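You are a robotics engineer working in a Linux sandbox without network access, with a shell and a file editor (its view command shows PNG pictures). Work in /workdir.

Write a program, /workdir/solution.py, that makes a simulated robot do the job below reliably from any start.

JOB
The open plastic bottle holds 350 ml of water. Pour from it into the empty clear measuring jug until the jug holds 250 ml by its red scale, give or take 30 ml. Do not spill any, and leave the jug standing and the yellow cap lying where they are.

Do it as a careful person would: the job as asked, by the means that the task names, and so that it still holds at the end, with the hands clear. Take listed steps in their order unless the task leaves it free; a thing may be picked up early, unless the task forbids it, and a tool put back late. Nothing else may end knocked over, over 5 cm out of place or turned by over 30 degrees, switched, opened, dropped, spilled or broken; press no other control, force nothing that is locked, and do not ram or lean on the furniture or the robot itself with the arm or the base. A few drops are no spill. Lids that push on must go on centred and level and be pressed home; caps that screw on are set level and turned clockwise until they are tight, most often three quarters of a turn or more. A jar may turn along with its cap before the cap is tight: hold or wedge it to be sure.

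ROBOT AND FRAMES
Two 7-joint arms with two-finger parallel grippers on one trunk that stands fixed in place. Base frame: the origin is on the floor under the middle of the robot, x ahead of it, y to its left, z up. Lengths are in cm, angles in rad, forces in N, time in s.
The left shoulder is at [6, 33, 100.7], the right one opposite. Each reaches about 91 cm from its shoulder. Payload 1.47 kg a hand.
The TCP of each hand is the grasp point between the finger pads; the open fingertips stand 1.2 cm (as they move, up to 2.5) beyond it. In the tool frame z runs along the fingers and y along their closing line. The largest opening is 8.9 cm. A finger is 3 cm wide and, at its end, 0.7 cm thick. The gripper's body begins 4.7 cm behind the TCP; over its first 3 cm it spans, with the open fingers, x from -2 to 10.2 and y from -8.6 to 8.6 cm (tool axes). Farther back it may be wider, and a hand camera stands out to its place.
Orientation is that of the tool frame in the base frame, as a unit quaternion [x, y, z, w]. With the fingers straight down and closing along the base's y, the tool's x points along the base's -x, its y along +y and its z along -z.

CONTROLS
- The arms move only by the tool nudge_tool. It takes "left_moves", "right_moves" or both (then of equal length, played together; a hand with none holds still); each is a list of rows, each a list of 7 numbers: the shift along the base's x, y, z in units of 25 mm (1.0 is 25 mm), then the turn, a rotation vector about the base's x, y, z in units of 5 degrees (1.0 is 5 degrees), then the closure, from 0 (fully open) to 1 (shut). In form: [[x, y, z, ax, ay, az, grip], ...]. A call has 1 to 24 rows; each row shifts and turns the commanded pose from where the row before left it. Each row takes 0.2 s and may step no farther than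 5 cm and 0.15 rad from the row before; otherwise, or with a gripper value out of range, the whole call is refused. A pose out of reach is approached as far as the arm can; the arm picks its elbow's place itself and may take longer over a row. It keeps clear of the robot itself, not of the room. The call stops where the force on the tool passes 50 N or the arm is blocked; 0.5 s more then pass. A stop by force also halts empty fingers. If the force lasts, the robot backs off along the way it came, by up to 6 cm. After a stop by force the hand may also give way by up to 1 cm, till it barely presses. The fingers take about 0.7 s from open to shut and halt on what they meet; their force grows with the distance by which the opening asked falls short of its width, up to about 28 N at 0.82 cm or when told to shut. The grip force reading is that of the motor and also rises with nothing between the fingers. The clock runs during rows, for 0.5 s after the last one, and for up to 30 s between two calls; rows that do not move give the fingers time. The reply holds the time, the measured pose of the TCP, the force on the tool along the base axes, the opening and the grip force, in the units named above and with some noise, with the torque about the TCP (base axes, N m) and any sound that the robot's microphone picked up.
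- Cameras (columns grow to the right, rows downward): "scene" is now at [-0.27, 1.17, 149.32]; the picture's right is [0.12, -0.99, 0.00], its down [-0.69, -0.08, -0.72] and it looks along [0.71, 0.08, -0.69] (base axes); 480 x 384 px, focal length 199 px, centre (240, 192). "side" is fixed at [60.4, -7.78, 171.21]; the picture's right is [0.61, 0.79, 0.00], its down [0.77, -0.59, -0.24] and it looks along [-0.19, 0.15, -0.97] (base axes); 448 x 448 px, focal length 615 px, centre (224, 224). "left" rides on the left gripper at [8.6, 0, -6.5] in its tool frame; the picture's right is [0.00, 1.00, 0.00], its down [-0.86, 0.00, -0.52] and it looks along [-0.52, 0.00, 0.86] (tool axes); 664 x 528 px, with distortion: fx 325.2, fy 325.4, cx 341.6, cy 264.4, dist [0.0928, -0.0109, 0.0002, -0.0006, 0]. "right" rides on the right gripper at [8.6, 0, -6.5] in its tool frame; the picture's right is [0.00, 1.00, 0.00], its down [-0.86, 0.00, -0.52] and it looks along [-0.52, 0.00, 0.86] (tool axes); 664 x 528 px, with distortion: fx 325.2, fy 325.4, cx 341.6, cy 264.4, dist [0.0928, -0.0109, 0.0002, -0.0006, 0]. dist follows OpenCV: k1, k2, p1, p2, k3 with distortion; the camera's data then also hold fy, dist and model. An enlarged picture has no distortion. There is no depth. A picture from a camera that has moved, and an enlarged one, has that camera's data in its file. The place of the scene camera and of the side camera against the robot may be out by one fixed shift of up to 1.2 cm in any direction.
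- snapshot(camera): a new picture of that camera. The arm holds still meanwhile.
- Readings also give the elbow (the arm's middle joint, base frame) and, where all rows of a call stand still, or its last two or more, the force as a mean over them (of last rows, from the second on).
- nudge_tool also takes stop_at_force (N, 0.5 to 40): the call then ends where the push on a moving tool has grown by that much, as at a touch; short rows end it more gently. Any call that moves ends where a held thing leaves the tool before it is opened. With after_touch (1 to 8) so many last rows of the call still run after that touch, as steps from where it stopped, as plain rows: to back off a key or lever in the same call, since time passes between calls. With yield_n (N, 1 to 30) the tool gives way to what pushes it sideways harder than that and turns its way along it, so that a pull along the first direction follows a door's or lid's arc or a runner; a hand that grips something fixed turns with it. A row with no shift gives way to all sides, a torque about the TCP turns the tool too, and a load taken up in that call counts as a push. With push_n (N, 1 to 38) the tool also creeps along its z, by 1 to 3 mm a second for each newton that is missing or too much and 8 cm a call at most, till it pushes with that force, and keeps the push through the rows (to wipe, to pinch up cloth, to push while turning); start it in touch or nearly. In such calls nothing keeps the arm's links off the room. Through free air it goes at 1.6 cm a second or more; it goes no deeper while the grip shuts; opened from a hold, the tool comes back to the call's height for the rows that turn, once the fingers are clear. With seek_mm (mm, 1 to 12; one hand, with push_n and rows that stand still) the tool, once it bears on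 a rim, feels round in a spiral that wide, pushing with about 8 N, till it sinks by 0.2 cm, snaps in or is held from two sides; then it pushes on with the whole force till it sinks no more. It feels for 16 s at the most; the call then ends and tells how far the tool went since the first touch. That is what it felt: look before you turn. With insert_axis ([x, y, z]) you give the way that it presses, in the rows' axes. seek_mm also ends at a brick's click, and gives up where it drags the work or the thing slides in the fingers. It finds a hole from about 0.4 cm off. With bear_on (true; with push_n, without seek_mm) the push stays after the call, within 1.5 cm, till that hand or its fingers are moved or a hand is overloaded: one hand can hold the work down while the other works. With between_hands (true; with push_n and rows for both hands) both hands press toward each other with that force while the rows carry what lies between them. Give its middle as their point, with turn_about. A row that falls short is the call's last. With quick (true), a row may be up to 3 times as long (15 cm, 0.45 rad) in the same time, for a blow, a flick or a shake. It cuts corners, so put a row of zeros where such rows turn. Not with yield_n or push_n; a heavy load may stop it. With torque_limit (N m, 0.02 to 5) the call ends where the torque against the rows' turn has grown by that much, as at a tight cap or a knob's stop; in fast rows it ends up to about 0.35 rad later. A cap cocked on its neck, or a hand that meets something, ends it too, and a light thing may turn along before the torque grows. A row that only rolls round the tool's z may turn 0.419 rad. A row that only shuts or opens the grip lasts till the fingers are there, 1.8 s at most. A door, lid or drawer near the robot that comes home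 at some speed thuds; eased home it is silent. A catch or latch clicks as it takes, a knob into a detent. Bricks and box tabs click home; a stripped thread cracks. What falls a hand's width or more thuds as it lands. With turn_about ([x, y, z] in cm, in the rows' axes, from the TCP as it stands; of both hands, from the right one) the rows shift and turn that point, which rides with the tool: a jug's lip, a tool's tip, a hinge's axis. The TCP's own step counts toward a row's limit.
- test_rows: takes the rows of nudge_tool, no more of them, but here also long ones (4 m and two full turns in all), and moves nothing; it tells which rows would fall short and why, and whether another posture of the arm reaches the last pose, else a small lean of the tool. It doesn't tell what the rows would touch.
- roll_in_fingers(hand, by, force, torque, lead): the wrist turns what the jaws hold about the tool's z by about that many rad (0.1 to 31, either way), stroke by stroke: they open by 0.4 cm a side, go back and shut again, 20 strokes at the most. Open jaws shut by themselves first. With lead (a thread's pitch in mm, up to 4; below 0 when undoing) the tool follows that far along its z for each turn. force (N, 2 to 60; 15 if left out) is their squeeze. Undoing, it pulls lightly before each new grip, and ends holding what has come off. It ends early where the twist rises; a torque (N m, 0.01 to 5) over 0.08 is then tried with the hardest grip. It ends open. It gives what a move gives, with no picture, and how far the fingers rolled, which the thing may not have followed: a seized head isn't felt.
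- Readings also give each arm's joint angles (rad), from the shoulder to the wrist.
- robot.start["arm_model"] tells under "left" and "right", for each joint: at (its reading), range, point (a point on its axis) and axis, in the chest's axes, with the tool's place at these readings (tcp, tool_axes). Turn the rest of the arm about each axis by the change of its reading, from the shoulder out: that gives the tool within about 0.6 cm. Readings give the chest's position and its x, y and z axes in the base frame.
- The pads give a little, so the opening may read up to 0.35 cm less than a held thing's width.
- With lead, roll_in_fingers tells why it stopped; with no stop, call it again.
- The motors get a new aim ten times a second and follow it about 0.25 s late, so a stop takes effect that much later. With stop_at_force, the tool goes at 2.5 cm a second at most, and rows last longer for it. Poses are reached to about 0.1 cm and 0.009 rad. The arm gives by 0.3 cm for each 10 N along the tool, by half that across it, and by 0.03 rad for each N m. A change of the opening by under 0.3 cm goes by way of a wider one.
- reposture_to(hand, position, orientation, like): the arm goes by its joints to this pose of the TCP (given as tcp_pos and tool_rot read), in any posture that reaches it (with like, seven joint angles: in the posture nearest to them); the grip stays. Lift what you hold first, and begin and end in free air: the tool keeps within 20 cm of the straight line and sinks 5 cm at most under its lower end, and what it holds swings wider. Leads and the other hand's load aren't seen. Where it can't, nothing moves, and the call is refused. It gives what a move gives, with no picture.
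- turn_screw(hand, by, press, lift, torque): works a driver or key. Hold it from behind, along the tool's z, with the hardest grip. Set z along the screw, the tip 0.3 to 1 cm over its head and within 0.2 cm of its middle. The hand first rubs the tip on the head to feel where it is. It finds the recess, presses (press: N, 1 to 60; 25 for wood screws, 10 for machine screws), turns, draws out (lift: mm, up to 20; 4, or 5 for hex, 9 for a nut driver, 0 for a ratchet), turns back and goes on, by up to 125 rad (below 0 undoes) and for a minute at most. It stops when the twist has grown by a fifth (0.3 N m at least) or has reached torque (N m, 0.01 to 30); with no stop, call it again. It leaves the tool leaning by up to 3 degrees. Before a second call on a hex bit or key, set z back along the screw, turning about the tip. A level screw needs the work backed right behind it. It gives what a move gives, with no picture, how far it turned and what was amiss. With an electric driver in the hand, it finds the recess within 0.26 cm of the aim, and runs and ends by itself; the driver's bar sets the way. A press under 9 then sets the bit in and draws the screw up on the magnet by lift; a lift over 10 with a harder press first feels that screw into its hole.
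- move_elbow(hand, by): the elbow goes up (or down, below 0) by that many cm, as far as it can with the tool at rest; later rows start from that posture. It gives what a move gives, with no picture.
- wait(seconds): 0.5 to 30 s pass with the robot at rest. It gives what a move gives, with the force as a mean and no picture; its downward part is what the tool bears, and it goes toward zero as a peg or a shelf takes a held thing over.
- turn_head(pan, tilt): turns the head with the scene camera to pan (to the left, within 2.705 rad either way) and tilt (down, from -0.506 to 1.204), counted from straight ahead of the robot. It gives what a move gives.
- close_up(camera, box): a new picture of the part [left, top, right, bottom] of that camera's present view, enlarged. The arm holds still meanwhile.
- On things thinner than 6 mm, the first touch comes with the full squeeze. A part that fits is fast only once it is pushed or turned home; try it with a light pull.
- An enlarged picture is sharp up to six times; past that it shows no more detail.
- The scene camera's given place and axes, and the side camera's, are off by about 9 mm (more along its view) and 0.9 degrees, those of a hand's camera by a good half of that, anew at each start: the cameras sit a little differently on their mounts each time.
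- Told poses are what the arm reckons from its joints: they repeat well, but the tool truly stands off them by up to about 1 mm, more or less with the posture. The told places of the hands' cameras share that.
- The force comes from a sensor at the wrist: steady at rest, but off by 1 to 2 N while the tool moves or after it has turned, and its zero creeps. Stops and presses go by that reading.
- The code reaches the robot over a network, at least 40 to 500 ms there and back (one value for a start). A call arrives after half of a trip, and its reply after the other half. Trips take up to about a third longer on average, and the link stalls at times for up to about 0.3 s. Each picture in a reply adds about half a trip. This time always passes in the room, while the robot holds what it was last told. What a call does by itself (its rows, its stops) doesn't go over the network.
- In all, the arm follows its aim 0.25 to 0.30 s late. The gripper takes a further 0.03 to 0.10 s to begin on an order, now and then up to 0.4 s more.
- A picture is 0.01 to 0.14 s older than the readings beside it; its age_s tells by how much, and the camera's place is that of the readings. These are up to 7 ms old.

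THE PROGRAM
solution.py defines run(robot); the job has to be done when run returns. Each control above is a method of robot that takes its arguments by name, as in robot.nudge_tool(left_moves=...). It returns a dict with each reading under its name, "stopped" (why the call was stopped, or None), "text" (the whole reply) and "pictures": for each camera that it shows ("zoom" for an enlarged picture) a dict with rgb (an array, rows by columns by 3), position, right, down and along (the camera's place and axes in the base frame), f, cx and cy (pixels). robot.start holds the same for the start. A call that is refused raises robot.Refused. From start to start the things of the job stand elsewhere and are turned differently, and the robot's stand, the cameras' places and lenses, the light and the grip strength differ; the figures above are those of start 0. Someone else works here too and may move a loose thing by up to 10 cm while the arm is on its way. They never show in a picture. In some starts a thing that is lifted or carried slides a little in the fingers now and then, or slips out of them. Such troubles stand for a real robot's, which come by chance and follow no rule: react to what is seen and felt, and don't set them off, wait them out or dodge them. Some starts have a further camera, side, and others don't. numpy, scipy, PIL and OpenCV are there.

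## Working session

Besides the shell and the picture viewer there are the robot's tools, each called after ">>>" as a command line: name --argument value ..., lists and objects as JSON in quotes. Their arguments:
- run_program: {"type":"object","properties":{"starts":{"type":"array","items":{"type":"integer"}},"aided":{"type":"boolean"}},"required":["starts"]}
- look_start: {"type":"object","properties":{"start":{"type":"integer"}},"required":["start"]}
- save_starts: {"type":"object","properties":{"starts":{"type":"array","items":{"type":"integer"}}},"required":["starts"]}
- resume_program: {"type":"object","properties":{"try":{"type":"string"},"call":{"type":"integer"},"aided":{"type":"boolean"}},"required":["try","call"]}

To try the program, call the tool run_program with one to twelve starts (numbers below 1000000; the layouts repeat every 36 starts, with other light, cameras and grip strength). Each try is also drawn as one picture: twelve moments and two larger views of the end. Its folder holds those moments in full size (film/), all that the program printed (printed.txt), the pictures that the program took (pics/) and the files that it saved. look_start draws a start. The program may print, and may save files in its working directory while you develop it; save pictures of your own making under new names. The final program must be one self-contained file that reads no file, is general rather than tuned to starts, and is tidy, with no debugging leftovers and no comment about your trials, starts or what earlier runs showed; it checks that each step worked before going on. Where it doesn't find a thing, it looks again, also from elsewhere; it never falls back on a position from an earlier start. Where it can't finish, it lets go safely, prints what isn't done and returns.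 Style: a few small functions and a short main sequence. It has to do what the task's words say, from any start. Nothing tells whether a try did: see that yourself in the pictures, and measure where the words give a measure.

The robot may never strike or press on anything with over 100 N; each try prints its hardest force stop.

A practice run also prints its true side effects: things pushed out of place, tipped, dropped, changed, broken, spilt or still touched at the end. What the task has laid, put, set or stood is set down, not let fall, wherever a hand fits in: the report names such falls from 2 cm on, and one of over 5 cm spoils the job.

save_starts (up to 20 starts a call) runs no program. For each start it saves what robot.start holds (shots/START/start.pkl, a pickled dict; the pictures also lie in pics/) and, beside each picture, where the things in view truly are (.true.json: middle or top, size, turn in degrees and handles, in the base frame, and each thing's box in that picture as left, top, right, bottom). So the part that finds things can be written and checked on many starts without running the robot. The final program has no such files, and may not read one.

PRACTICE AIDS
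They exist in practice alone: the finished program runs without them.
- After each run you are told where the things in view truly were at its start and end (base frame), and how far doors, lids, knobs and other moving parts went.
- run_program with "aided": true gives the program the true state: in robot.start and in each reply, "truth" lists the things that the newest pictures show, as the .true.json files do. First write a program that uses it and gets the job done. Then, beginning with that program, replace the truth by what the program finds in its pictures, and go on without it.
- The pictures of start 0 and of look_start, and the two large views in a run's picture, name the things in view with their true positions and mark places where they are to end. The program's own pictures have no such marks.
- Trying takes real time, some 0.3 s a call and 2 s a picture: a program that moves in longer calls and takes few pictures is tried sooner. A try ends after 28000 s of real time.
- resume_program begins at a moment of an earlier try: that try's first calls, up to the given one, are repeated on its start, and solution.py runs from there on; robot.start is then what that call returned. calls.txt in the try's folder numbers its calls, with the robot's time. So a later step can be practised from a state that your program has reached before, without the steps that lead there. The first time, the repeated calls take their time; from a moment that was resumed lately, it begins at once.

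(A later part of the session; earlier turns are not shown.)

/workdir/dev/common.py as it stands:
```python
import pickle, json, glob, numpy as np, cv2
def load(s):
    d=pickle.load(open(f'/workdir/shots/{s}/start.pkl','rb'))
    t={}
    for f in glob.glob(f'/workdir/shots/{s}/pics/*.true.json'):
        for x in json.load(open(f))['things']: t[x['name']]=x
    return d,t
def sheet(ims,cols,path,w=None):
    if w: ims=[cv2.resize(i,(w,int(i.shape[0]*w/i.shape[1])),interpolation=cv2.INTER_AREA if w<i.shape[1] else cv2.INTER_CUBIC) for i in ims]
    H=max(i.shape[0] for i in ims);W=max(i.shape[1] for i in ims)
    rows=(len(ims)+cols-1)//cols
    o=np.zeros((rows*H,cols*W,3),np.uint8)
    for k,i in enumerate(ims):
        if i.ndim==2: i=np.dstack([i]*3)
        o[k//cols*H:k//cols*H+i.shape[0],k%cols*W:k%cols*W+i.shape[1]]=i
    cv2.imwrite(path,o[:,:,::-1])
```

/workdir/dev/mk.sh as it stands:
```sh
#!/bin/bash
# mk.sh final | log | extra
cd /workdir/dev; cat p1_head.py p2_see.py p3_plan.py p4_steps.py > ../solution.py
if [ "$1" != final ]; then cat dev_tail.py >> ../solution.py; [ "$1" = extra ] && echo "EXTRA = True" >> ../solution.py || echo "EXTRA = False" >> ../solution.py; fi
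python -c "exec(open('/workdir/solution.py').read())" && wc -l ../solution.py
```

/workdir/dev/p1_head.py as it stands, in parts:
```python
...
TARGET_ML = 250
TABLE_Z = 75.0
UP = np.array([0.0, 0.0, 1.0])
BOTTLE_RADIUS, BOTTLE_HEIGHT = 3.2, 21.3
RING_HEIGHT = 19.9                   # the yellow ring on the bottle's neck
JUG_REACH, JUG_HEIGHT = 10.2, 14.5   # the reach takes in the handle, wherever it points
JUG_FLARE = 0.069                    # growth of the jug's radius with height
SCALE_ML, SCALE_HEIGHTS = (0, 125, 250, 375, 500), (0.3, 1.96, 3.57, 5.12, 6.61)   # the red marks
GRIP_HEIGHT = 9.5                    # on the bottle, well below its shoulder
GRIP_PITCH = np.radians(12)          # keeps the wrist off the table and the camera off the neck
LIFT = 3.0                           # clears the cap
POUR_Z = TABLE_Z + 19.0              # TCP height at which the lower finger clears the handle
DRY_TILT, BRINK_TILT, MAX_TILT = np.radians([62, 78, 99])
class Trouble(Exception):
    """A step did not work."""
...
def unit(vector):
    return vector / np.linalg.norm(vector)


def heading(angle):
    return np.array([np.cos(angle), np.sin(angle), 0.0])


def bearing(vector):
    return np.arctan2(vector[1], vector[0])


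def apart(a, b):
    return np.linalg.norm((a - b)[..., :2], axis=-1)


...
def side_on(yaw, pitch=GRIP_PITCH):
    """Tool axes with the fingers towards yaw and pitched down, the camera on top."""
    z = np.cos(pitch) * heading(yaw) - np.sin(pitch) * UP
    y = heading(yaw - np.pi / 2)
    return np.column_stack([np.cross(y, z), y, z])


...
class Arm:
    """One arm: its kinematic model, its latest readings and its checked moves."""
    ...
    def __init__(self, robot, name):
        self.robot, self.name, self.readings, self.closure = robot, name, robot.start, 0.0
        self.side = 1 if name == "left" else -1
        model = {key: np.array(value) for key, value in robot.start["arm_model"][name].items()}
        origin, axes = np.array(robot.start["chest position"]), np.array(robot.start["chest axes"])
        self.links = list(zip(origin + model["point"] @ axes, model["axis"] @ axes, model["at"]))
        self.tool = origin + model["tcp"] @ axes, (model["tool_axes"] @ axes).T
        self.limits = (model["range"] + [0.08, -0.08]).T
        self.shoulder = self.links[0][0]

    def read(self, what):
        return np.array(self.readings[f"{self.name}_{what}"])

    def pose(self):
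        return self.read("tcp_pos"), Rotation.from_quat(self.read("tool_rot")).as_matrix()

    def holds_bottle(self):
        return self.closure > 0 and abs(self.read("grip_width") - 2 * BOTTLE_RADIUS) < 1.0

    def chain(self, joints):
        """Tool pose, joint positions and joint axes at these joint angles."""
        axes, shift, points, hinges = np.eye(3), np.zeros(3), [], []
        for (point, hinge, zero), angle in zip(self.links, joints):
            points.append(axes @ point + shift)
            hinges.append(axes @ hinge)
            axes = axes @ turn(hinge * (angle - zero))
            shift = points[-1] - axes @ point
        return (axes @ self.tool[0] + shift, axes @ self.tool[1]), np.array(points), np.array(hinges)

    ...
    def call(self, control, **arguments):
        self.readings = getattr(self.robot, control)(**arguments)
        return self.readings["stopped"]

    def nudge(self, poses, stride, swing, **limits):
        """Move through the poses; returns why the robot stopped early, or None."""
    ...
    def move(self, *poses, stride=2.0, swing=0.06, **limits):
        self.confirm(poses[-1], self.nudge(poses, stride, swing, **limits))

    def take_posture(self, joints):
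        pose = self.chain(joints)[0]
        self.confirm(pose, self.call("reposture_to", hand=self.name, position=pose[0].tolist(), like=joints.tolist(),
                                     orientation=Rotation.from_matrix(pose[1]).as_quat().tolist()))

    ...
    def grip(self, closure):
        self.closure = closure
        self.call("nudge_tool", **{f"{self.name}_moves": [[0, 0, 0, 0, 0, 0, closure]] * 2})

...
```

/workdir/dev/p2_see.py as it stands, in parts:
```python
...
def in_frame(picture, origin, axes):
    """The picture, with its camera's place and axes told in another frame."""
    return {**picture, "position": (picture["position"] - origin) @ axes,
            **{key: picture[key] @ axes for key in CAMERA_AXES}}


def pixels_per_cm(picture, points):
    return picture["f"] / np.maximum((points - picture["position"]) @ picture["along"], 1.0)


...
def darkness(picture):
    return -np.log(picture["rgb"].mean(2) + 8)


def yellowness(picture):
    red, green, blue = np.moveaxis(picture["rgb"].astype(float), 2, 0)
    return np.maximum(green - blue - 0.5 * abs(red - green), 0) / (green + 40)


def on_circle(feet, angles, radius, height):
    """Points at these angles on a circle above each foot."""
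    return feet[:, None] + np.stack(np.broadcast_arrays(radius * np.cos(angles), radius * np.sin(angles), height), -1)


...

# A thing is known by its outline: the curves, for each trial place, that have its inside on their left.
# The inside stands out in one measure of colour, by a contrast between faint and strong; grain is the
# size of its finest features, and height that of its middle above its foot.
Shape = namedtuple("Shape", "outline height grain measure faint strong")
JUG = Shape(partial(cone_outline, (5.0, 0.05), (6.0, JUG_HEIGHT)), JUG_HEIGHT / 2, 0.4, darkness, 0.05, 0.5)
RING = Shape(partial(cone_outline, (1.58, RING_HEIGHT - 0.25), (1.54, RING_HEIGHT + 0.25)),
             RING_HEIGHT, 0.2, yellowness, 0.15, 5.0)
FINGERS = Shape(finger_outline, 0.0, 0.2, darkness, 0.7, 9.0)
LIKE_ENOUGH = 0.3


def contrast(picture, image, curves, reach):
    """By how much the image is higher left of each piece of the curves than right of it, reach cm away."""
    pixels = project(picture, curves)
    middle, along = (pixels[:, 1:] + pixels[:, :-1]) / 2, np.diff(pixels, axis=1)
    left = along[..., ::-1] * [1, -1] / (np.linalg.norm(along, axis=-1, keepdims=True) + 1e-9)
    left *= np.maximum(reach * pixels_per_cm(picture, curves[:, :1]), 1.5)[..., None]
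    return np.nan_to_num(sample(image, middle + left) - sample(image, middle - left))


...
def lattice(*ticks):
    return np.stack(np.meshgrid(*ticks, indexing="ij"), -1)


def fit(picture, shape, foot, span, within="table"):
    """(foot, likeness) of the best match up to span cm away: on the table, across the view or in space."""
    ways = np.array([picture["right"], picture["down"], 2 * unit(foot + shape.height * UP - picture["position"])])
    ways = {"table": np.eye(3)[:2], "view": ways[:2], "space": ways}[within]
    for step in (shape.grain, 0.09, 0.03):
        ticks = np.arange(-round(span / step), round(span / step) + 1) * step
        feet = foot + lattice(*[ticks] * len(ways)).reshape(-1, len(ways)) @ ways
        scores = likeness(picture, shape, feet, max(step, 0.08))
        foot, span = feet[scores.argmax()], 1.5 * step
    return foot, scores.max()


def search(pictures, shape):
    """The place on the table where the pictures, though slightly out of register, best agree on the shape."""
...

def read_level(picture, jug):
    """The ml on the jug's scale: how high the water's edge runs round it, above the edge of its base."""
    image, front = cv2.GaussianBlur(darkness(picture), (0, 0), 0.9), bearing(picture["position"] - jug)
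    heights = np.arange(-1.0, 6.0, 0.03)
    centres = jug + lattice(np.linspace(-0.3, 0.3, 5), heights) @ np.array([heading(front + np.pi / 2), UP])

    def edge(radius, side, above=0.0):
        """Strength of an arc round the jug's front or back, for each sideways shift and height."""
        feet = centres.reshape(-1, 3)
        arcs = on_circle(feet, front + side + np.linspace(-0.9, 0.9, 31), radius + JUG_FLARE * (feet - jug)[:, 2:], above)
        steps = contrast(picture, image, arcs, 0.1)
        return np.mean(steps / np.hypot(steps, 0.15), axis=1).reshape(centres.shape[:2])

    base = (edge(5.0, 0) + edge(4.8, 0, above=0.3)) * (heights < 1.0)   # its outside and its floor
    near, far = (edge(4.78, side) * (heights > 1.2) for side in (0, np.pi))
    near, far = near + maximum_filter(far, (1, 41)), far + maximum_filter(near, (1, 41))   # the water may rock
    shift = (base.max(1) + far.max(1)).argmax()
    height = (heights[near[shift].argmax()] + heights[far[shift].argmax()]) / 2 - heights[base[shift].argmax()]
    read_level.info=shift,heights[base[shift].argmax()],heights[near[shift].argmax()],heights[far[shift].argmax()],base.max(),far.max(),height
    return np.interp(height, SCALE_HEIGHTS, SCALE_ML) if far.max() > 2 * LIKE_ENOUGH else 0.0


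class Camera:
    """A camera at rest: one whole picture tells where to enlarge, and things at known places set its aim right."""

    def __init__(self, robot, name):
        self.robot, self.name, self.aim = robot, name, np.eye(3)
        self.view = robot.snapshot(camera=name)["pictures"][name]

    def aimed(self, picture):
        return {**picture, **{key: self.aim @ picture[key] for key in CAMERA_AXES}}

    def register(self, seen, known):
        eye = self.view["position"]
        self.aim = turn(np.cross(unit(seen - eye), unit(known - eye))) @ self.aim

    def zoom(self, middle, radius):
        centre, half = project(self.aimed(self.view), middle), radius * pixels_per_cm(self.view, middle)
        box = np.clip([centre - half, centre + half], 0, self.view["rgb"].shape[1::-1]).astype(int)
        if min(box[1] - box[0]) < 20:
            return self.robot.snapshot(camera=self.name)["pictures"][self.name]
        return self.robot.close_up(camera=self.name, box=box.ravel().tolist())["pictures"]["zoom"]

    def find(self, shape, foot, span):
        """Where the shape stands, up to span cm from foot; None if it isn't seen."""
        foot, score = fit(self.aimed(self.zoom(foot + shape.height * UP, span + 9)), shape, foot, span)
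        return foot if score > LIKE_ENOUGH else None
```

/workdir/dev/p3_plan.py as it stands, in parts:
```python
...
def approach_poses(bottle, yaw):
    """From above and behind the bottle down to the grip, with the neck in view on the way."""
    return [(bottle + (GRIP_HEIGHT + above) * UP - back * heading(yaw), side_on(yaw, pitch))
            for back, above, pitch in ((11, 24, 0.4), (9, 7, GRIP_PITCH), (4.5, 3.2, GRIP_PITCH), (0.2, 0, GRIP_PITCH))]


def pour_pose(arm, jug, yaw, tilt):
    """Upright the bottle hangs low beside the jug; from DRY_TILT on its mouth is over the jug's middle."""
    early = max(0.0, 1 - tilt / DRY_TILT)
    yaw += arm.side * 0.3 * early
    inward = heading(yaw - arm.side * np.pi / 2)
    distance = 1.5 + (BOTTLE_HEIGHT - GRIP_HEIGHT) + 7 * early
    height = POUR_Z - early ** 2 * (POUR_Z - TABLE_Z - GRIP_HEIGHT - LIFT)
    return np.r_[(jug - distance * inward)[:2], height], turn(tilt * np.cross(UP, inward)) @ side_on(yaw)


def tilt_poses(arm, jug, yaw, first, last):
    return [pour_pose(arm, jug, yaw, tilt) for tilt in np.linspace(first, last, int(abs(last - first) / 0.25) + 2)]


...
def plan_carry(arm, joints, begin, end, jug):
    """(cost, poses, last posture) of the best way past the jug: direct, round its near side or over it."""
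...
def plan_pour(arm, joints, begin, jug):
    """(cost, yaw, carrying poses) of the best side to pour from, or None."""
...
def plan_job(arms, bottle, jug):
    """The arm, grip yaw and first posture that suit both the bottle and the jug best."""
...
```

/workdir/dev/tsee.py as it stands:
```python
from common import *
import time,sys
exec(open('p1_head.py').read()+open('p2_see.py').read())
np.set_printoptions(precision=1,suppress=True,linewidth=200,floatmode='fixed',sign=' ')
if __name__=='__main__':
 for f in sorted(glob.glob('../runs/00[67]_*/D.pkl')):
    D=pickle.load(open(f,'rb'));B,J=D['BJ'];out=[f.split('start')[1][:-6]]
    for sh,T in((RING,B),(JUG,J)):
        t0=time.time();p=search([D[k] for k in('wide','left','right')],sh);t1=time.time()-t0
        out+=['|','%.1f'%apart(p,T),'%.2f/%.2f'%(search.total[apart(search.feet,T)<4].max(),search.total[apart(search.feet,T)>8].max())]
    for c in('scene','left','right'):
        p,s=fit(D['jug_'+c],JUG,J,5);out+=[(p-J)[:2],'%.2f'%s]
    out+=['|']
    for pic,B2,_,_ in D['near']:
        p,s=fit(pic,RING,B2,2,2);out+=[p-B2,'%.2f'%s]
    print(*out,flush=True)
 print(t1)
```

```bash
cd /workdir/dev; cat > v8.py <<'E'
from tsee import *
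import types
np.set_printoptions(precision=2)
S=[]
for s in range(36):
    d,t=load(s);r=types.SimpleNamespace(start=d)
    for n in('left','right'):
        a=Arm(r,n);m,sc=fit(in_frame(d['pictures'][n],*a.pose()),FINGERS,np.zeros(3),1.0,'space');S.append([*m,sc])
S=np.array(S);print(np.sort(S[:,3]),S.mean(0),S.std(0),abs(S).max(0))
for lean in(0,.3,-.25):
    (p,R),P,_=a.chain(a.REST+lean*np.array([0,1,0,-1,0,.5,0]));print(p,p+R@[8.6,0,-6.5],R@[-.516,0,.857],P[3])
for sh,k in((JUG,1),(RING,0)):
  for c in('wide','left','right'):
    F=[];T=[]
    for f in sorted(glob.glob('../runs/00[67]_*/D.pkl')):
        D=pickle.load(open(f,'rb'));X=D['BJ'][k];T.append(fit(D[c],sh,X,5)[1])
        F.append(max(fit(D[c],sh,X+16*heading(a),7)[1] for a in np.arange(0,6.2,np.pi/3)))
    print(k,c,'true',np.sort(T),'\n  false',np.sort(F))
E
python v8.py
```

```text
[ 0.57  0.68  0.71  0.72  0.72  0.73  0.73  0.73  0.74  0.74  0.75  0.75  0.75  0.75  0.76  0.76  0.76  0.76  0.76  0.77  0.77  0.77  0.77  0.77  0.78  0.78  0.78  0.78  0.78  0.78  0.78  0.78  0.78
  0.78  0.78  0.78  0.78  0.78  0.78  0.79  0.79  0.79  0.79  0.79  0.79  0.79  0.80  0.80  0.80  0.80  0.80  0.80  0.80  0.80  0.81  0.81  0.81  0.81  0.81  0.81  0.81  0.81  0.81  0.81  0.81  0.82
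  0.82  0.82  0.83  0.83  0.83  0.83] [ 0.02  0.01 -0.16  0.78] [ 0.40  0.31  0.48  0.04] [ 1.19  0.95  1.32  0.83]
[ 34.13 -24.14 122.86] [ 23.57 -24.08 125.02] [ 0.84 -0.01 -0.55] [-11.88 -35.82 124.31]
[ 38.61 -22.67 124.81] [ 28.49 -22.63 128.53] [ 0.74 -0.01 -0.67] [ -4.23 -34.35 128.61]
[ 31.35 -25.44 119.97] [ 20.60 -25.32 120.79] [ 0.90 -0.01 -0.44] [-17.07 -36.82 119.10]
1 wide true [ 0.48  0.53  0.55  0.61  0.61  0.61  0.63  0.63  0.65  0.65  0.66  0.66  0.66  0.66  0.67  0.68  0.68  0.69  0.70  0.70  0.70  0.71  0.71  0.73] 
  false [ 0.20  0.21  0.22  0.23  0.25  0.25  0.25  0.25  0.25  0.26  0.28  0.28  0.29  0.30  0.31  0.31  0.31  0.33  0.33  0.35  0.36  0.37  0.40  0.47]
1 left true [ 0.56  0.57  0.57  0.58  0.59  0.60  0.60  0.60  0.61  0.62  0.64  0.64  0.64  0.67  0.68  0.69  0.69  0.69  0.69  0.70  0.70  0.70  0.71  0.77] 
  false [ 0.20  0.23  0.24  0.24  0.24  0.25  0.25  0.26  0.27  0.30  0.30  0.30  0.30  0.32  0.34  0.35  0.35  0.36  0.37  0.37  0.38  0.38  0.39  0.41]
1 right true [ 0.46  0.55  0.56  0.57  0.57  0.59  0.60  0.61  0.62  0.62  0.63  0.63  0.63  0.63  0.64  0.64  0.65  0.66  0.66  0.67  0.68  0.69  0.69  0.71] 
  false [ 0.18  0.18  0.20  0.20  0.21  0.21  0.22  0.22  0.22  0.24  0.24  0.25  0.25  0.26  0.26  0.27  0.27  0.29  0.31  0.32  0.34  0.36  0.39  0.39]
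0 wide true [ 0.37  0.40  0.41  0.43  0.43  0.45  0.45  0.46  0.47  0.48  0.48  0.49  0.49  0.50  0.51  0.51  0.51  0.52  0.52  0.53  0.55  0.55  0.56  0.58] 
  false [ 0.00  0.01  0.02  0.03  0.04  0.04  0.06  0.12  0.15  0.15  0.16  0.16  0.17  0.17  0.17  0.17  0.17  0.18  0.19  0.19  0.20  0.21  0.21  0.21]
0 left true [ 0.00  0.00  0.00  0.00  0.01  0.08  0.45  0.50  0.53  0.54  0.55  0.55  0.56  0.57  0.59  0.61  0.63  0.64  0.65  0.67  0.67  0.67  0.70  0.72] 
  false [ 0.01  0.02  0.03  0.03  0.03  0.03  0.07  0.09  0.12  0.14  0.15  0.15  0.15  0.16  0.16  0.16  0.17  0.17  0.17  0.18  0.18  0.19  0.20  0.20]
0 right true [ 0.42  0.46  0.49  0.49  0.52  0.53  0.53  0.55  0.55  0.58  0.58  0.59  0.61  0.61  0.62  0.65  0.66  0.66  0.67  0.68  0.70  0.73  0.76  0.76] 
  false [ 0.00  0.02  0.02  0.02  0.03  0.03  0.03  0.03  0.04  0.04  0.14  0.14  0.14  0.15  0.15  0.16  0.16  0.16  0.16  0.16  0.17  0.18  0.18  0.20]
```

```bash
cd /workdir/dev; python - <<'E'
s=open('p2_see.py').read()
a=s.index("# A thing is known by its outline");b=s.index("def contrast")
s=s[:a]+'''# A thing is known by its outline: the curves, for each trial place, that have its inside on their left.
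# The inside stands out in one measure of colour, by a contrast between faint and strong. Height is that
# of its middle above its foot, grain the size of its finest features, enough the likeness that counts.
Shape = namedtuple("Shape", "outline height grain measure faint strong enough")
JUG = Shape(partial(cone_outline, (5.0, 0.1), (6.0, JUG_HEIGHT)), JUG_HEIGHT / 2, 0.4, darkness, 0.05, 0.5, 0.42)
RING = Shape(partial(cone_outline, (1.58, RING_HEIGHT - 0.25), (1.54, RING_HEIGHT + 0.25)),
             RING_HEIGHT, 0.2, yellowness, 0.15, 5.0, 0.3)
FINGERS = Shape(finger_outline, 0.0, 0.2, darkness, 0.7, 9.0, 0.6)


'''+s[b:]
s=s.replace('"""(foot, likeness) of the best match up to span cm away: on the table, across the view or in space."""','"""The shape\'s foot, sought up to span cm away: on the table, across the view or in space. None if unseen."""')
s=s.replace("    return foot, scores.max()\n","    fit.score=scores.max();fit.foot=foot\n    return foot if scores.max() > shape.enough else None\n")
a=s.index("def read_level");b=s.index("class Camera")
s=s[:a]+'''def read_level(picture, jug):
    """The ml on the jug's scale, from how high the water's edge runs above the edge of the jug's base."""
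    image, front = cv2.GaussianBlur(darkness(picture), (0, 0), 0.9), bearing(picture["position"] - jug)
    heights = np.arange(-1.0, 6.0, 0.03)
    offsets = lattice(np.linspace(-0.3, 0.3, 5), heights).reshape(-1, 2) @ [heading(front + np.pi / 2), UP]

    def edge(radius, side, above=0.0):
        """Strength of an arc on the jug's wall, for each sideways shift and height."""
        angles, radii = front + side + np.linspace(-0.9, 0.9, 31), radius + JUG_FLARE * offsets[:, 2:]
        steps = contrast(picture, image, on_circle(jug + offsets, angles, radii, above), 0.1)
        return np.mean(steps / np.hypot(steps, 0.15), axis=1).reshape(-1, len(heights))

    base = (edge(5.0, 0) + edge(4.8, 0, above=SCALE_HEIGHTS[0])) * (heights < 1.0)
    water = (edge(4.78, 0) + maximum_filter(edge(4.78, np.pi), (1, 41))) * (heights > 1.3)   # it may rock a little
    shift = (base.max(1) + water.max(1)).argmax()
    height = heights[water[shift].argmax()] - heights[base[shift].argmax()]
    read_level.info=shift,heights[base[shift].argmax()],base.max(),water.max(),height
    return np.interp(height, SCALE_HEIGHTS, SCALE_ML) if water.max() > 0.6 else 0.0


'''+s[b:]
a=s.index("        foot, score = fit(self.aimed")
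s=s[:a]+'''        return fit(self.aimed(self.zoom(foot + shape.height * UP, span + 9)), shape, foot, span)


def hand_picture(arm, picture=None):
    """A picture from the hand, the camera's place set right by where it has shown the open fingers."""
    picture, (tcp, axes) = picture or Camera(arm.robot, arm.name).view, arm.pose()
    if arm.mount_error is None and not arm.closure:
        arm.mount_error = fit(in_frame(picture, tcp, axes), FINGERS, np.zeros(3), 1.2, "space")
    return picture if arm.mount_error is None else {**picture, "position": picture["position"] - axes @ arm.mount_error}


def measure_slide(arm):
    """Note how far the bottle has sunk in the fingers: its ring then comes down into the hand's view."""
    picture, drops = in_frame(hand_picture(arm), *arm.bottle_frame()), np.arange(0, 6, 0.05) - arm.slide
    arcs = on_circle(-drops[:, None] * UP, np.pi + np.linspace(-0.9, 0.9, 21), 1.58, RING_HEIGHT - 0.3)
    edges = np.median(contrast(picture, cv2.GaussianBlur(yellowness(picture), (0, 0), 2), arcs, 0.1), axis=1)
    measure_slide.info=arm.slide+drops[edges.argmax()],edges.max()
    if edges.max() > 0.2:
        arm.slide += drops[edges.argmax()]
'''
open('p2_see.py','w').write(s)

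s=open('p1_head.py').read()
s=s.replace("LIFT = 3.0                           # clears the cap","GRIP_SHORT = 0.4                     # the TCP stays this short of the bottle's axis\nLIFT = 4.5                           # clears the cap, even if the bottle slides\nSLIDE_LIMIT = 1.5                    # beyond this the bottle is gripped anew")
s=s.replace("""        self.robot, self.name, self.readings, self.closure = robot, name, robot.start, 0.0
""","""        self.robot, self.name, self.readings = robot, name, robot.start
        self.closure, self.slide, self.mount_error = 0.0, 0.0, None
""")
s=s.replace('''    def chain(self''','''    def bottle_frame(self):
        """Middle of the held bottle's base, and its axes."""
        tcp, axes = self.pose()
        axes = axes @ side_on(0.0).T
        return tcp + axes @ [GRIP_SHORT, 0, -GRIP_HEIGHT - self.slide], axes

    def chain(self''')
s=s.replace("        self.closure = closure\n","        self.closure, self.slide = closure, 0.0\n")
open('p1_head.py','w').write(s)

s=open('p3_plan.py').read()
s=s.replace('''    return [(bottle + (GRIP_HEIGHT + above) * UP - back * heading(yaw), side_on(yaw, pitch))
            for back, above, pitch in ((11, 24, 0.4), (9, 7, GRIP_PITCH), (4.5, 3.2, GRIP_PITCH), (0.2, 0, GRIP_PITCH))]''','''    stages = (11, 24, 0.4), (9, 7, GRIP_PITCH), (4.5, 3.4, GRIP_PITCH), (GRIP_SHORT, 0, GRIP_PITCH)
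    return [(bottle + (GRIP_HEIGHT + above) * UP - back * heading(yaw), side_on(yaw, pitch))
            for back, above, pitch in stages]''')
s=s.replace("distance = 1.5 + (BOTTLE_HEIGHT - GRIP_HEIGHT) + 7 * early","distance = 1.5 + (BOTTLE_HEIGHT - GRIP_HEIGHT) + 7 * early - arm.slide * (1 - early)")
open('p3_plan.py','w').write(s)
E
cat > p4_steps.py <<'E'


# ---------------------------------------------------------------- the steps

class Table:
    """Where the bottle and the jug stand, and the cameras that watch them."""

    def __init__(self, robot, arms):
        for pan, swing in ((-0.05, 0.0), (0.2, 1.0), (-0.3, -1.0)):
            for arm in arms:
                arm.take_posture(arm.REST + swing * np.array([0.1, 0.3, 0, -0.3, 0, 0.15, 0]))
            robot.turn_head(pan=pan, tilt=0.8)
            self.cameras = head, left, right = [Camera(robot, name) for name in ("scene", "left", "right")]
            pictures = [head.zoom(68 * heading(pan) + 80 * UP, 45), left.view, right.view]
            self.bottle, self.jug = (self.locate(shape, search(pictures, shape)) for shape in (RING, JUG))
            if self.bottle is not None and self.jug is not None:
                return
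        raise Trouble("the standing bottle and jug were not both found")

    def locate(self, shape, guess):
        """The place that two or more cameras confirm, the nearer ones counting for more; else None."""
        sightings = [(camera, camera.find(shape, guess, 5)) for camera in self.cameras]
        sightings = [(camera, foot) for camera, foot in sightings if foot is not None]
        if len(sightings) < 2:
            return None
        weights = [pixels_per_cm(camera.view, foot) for camera, foot in sightings]
        place = np.average([foot for _, foot in sightings], axis=0, weights=weights)
        for camera, foot in sightings:
            camera.register(foot + shape.height * UP, place + shape.height * UP)
        return place

    def jug_moved(self):
        """Look for the jug again, and tell whether it is seen elsewhere."""
        for camera in self.cameras:
            foot = camera.find(JUG, self.jug, 12)
            if foot is not None:
                moved, self.jug = apart(foot, self.jug) > 2.0, foot
                return moved
        return False


def take_bottle(arm, table, yaw):
    """Close in on the bottle, looking before each move, then grip and lift it."""
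    for stage, span, within, leeway in ((1, 6, "table", 3.0), (2, 1.4, "space", 1.5), (3, 1.4, "view", 0.9)):
        if stage < 3 and table.jug_moved():
            raise Trouble("the jug has been moved")
        foot = fit(hand_picture(arm), RING, table.bottle, span, within)
        if foot is None or apart(foot, table.bottle) > leeway:
            raise Trouble("the bottle is not where it was")
        table.bottle = np.r_[foot[:2], TABLE_Z]
        arm.move(approach_poses(table.bottle, yaw)[stage])
    arm.grip(1.0)
    if not arm.holds_bottle():
        raise Trouble("the fingers missed the bottle")
    arm.move((arm.pose()[0] + LIFT * UP, side_on(yaw)), stride=1.0)


def check_hold(arm, slide_limit):
    arm.call("wait", seconds=0.5)
    measure_slide(arm)
    if not arm.holds_bottle() or arm.slide > slide_limit:
        raise Trouble("the bottle has slipped in the fingers")


def carry_to_jug(arm, table, slide_limit):
    """Bring the bottle beside the jug; returns the yaw to pour with."""
    plan = None
    for _ in range(4):
        check_hold(arm, slide_limit)
        if not table.jug_moved() and plan:
            return plan[1]
        plan = plan_pour(arm, arm.read("joint angles"), arm.pose(), table.jug)
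        if not plan:
            raise Trouble("the jug is out of this hand's reach")
        arm.move(*plan[2])
    raise Trouble("the jug does not stay in its place")


def watch(arm, table, least):
    """Place the jug by the held bottle's ring, seen in the same picture, and read the ml in it."""
    base, axes = arm.bottle_frame()
    ring = base + RING_HEIGHT * axes[:, 2]
    for camera in table.cameras:
        picture = camera.zoom(table.jug + 12 * UP, 15)
        offset = fit(in_frame(camera.aimed(picture), base, axes), RING, np.zeros(3), 4, "view")
        if offset is None:
            continue
        camera.register(ring + axes @ offset, ring)
        foot = fit(camera.aimed(picture), JUG, table.jug, 5)
        if foot is not None:
            table.jug, ml = foot, read_level(camera.aimed(picture), foot)
            if ml >= least:
                return ml
    raise Trouble("the jug and its water are not seen under the bottle's mouth")


def fill(arm, table, yaw, ml):
    """From DRY_TILT, tip the bottle in ever smaller steps till the water is at the mark or the jug shifts."""
    jug, tilt = table.jug, DRY_TILT
    try:
        while ml < TARGET_ML - 9 and tilt < MAX_TILT and apart(jug, table.jug) < 2.0:
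            jug = table.jug
            tilt = max(tilt + np.radians(np.clip((TARGET_ML - ml) / 75, 0.3, 2.0)), min(tilt + 0.15, BRINK_TILT))
            arm.move(pour_pose(arm, jug, yaw, tilt), swing=0.03)
            arm.call("wait", seconds=1.5)
            ml = watch(arm, table, ml - 30 if ml > 100 else 0)
    finally:
        arm.move(pour_pose(arm, jug, yaw, DRY_TILT))


def pour(arm, table, yaw):
    """Roll the bottle over the jug, fill till the calm water is at the mark, and right it; returns the ml."""
    jug = table.jug
    try:
        arm.move(*tilt_poses(arm, jug, yaw, 0.0, DRY_TILT))
        for _ in range(4):
            check_hold(arm, 4.0)
            ml = watch(arm, table, 0)
            if ml > TARGET_ML - 16:
                return ml
            arm.move(pour_pose(arm, table.jug, yaw, DRY_TILT))
            fill(arm, table, yaw, ml)
        raise Trouble("the water does not reach the mark")
    finally:
        arm.move(*tilt_poses(arm, jug, yaw, np.arccos(arm.bottle_frame()[1][2, 2]), 0.0)[1:])


def put_back(arm, table, yaw):
    """Stand the bottle where it was taken from, or as near to there as the jug now lets it."""
    table.jug_moved()
    measure_slide(arm)
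    away = table.bottle - table.jug
    table.bottle = table.jug + unit(away) * max(np.linalg.norm(away), JUG_REACH + BOTTLE_RADIUS + 1)
    position, axes = approach_poses(table.bottle, yaw)[-1]
    begin = np.r_[arm.pose()[0][:2], position[2] + LIFT + arm.slide], arm.pose()[1]
    if apart(begin[0], position) > 1.0:
        plan = plan_carry(arm, arm.read("joint angles"), begin, (np.r_[position[:2], begin[0][2]], axes), table.jug)
        if not plan:
            raise Trouble("there is no way back for the bottle")
        arm.move(begin, *plan[1])
    if not arm.nudge([(position - 1.0 * UP, axes)], 0.3, 0.06, stop_at_force=4):
        raise Trouble("the bottle did not meet the table")


def withdraw(arm, table, yaw):
    """Open the hand and take it back up the way it came."""
    arm.grip(0.0)
    way_out = [pose for pose in approach_poses(table.bottle, yaw)[::-1] if pose[0][2] > arm.pose()[0][2] + 1]
    if way_out:
        arm.move(*way_out)


def attempt(robot, arms, slide_limit):
    table = Table(robot, arms)
    _, arm, yaw, posture = plan_job(arms, table.bottle, table.jug)
    table.cameras = [camera for camera in table.cameras if camera.name != arm.name]
    arm.take_posture(posture)
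    try:
        take_bottle(arm, table, yaw)
        return pour(arm, table, carry_to_jug(arm, table, slide_limit))
    finally:
        if arm.holds_bottle():
            put_back(arm, table, yaw)
        withdraw(arm, table, yaw)


def run(robot):
    arms = [Arm(robot, "right"), Arm(robot, "left")]
    for arm in arms:
        hand_picture(arm, robot.start["pictures"][arm.name])
    for slide_limit in (1.5, 1.5, 1.5, 3.2, 3.2, 3.2):
        try:
            print(f"Done: the jug holds {attempt(robot, arms, slide_limit):.0f} ml.")
            return
        except (Trouble, robot.Refused) as trouble:
            print(f"Trouble: {trouble}.")
    print("Not done")
E
cat > dev_tail.py <<'E'


# ================= development logging
import pickle, time, traceback
np.set_printoptions(precision=2, suppress=True, linewidth=200)
_run = run
_lines = []
def _say(*a, loud=False):
    _lines.append(' '.join(map(str, a)))
    if loud: print(*a)
class _Spy:
    def __init__(s, robot):
        s._r = robot; s.start = robot.start; s.Refused = robot.Refused; s.log = [('start', {}, robot.start)]; s.now = robot.start; s.T = {}
    def __getattr__(s, name):
        def f(**k):
            o = getattr(s._r, name)(**k); s.log.append((name, k, o)); n = len(s.log) - 1
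            if 'left_tcp_pos' in o or 'right_tcp_pos' in o: s.now = {**s.now, **o}
            if o.get('stopped'): _say('   STOP', n, name, o['stopped'][:150], loud='as much as' not in o['stopped'])
            for key in o:
                if 'times; it' not in key and not key.startswith(('left', 'right', 'chest', 'head', 'time', 'text', 'pict', 'truth', 'stopped')): _say('   KEY', n, key, o[key], loud=True)
            for t in o.get('truth') or []:
                c = np.array(t['centre']) if 'centre' in t else None
                held = [h for h in ('left', 'right') if s.now[h + '_grip_width'] < 8]
                if t['name'] == 'water bottle' and held:
                    h = held[0]; R = Rotation.from_quat(s.now[h + '_tool_rot']).as_matrix() @ side_on(0.).T
                    d = (c - s.now[h + '_tcp_pos']) @ R - [0, 0, 1.13]; s.T.pop('water bottle', 0)
                    if np.abs(d - s.T.get('inhand', 99)).max() > .3: _say('   INHAND', n, d, loud=True); s.T['inhand'] = d
                elif c is not None:
                    if t['name'] in s.T and apart(c, s.T[t['name']]) > .3: _say('   MOVED', n, t['name'], c - s.T[t['name']], loud=True)
                    s.T[t['name']] = c
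                    if t['name'] == 'measuring jug': s.T['J'] = np.r_[c[:2], 75] - 1.45 * heading(np.radians(t['yaw']))
            return o
        return f
def run(robot):
    spy = _Spy(robot); G = globals()
    def wrap(owner, name, show):
        g = owner[name]
        def f(*a, **k):
            r = g(*a, **k); m = show(r, *a, **k)
            if m: _say('%3d %5.1f' % (len(spy.log) - 1, spy.now['time']), name, *m, loud=name == 'plan_job')
            return r
        owner[name] = f
    fits = []; mls = []
    def sfit(r, pic, shape, foot, span, within='table'):
        n = 'JUG' if shape is JUG else 'RING' if shape is RING else 'FING'
        d = fit.foot - spy.T['J'] if n == 'JUG' and 'J' in spy.T else fit.foot
        if any(f.name == 'watch' for f in traceback.extract_stack()) and r is not None: fits.append('%s %s %.2f' % (n[0], d, fit.score)); return
        return n, within, span, d, '%.2f' % fit.score, 'MISS' * (r is None)
    def slevel(r, pic, jug):
        spy.levels.append((len(spy.log) - 1, {k: v for k, v in pic.items() if k != 'rgb'}, jug)); fits.append('ml %.0f %s' % (r, np.array(read_level.info))); mls.append(round(r))
    def swatch(r, arm, table, *a):
        spy.table = table
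        m = ['tilt %.1f' % np.degrees(np.arccos((arm.pose()[1] @ side_on(0.).T)[2, 2])), 'g %.0f' % (-102 * spy.now.get(arm.name + '_mean force', [0] * 3)[2])] + fits[:]; fits.clear(); return m
    spy.levels = []
    wrap(G, 'fit', sfit); wrap(G, 'read_level', slevel); wrap(G, 'watch', swatch)
    wrap(G, 'measure_slide', lambda r, arm: (np.array(measure_slide.info), arm.slide, arm.read('grip_width'), arm.read('grip_force'), arm.read('wrist_force')))
    wrap(G, 'plan_job', lambda r, arms, b, j: (r[1].name, 'cost %.2f yaw %.2f' % (r[0], r[2]), b[:2], j[:2]))
    try:
        _run(spy)
        print('levels', *mls[-9:])
        if 'table' in spy.__dict__:
            for c in spy.table.cameras:
                pic = c.aimed(c.zoom(spy.table.jug + 7 * UP, 11)); fit(pic, JUG, spy.table.jug, 4); print('FINAL', c.name, round(read_level(pic, fit.foot)), end=' ')
    finally:
        pickle.dump({'log': spy.log, 'levels': spy.levels}, open('log.pkl', 'wb')); open('log.txt', 'w').write('\n'.join(_lines) + '\n')
E
./mk.sh log
```

```text
728 ../solution.py
```

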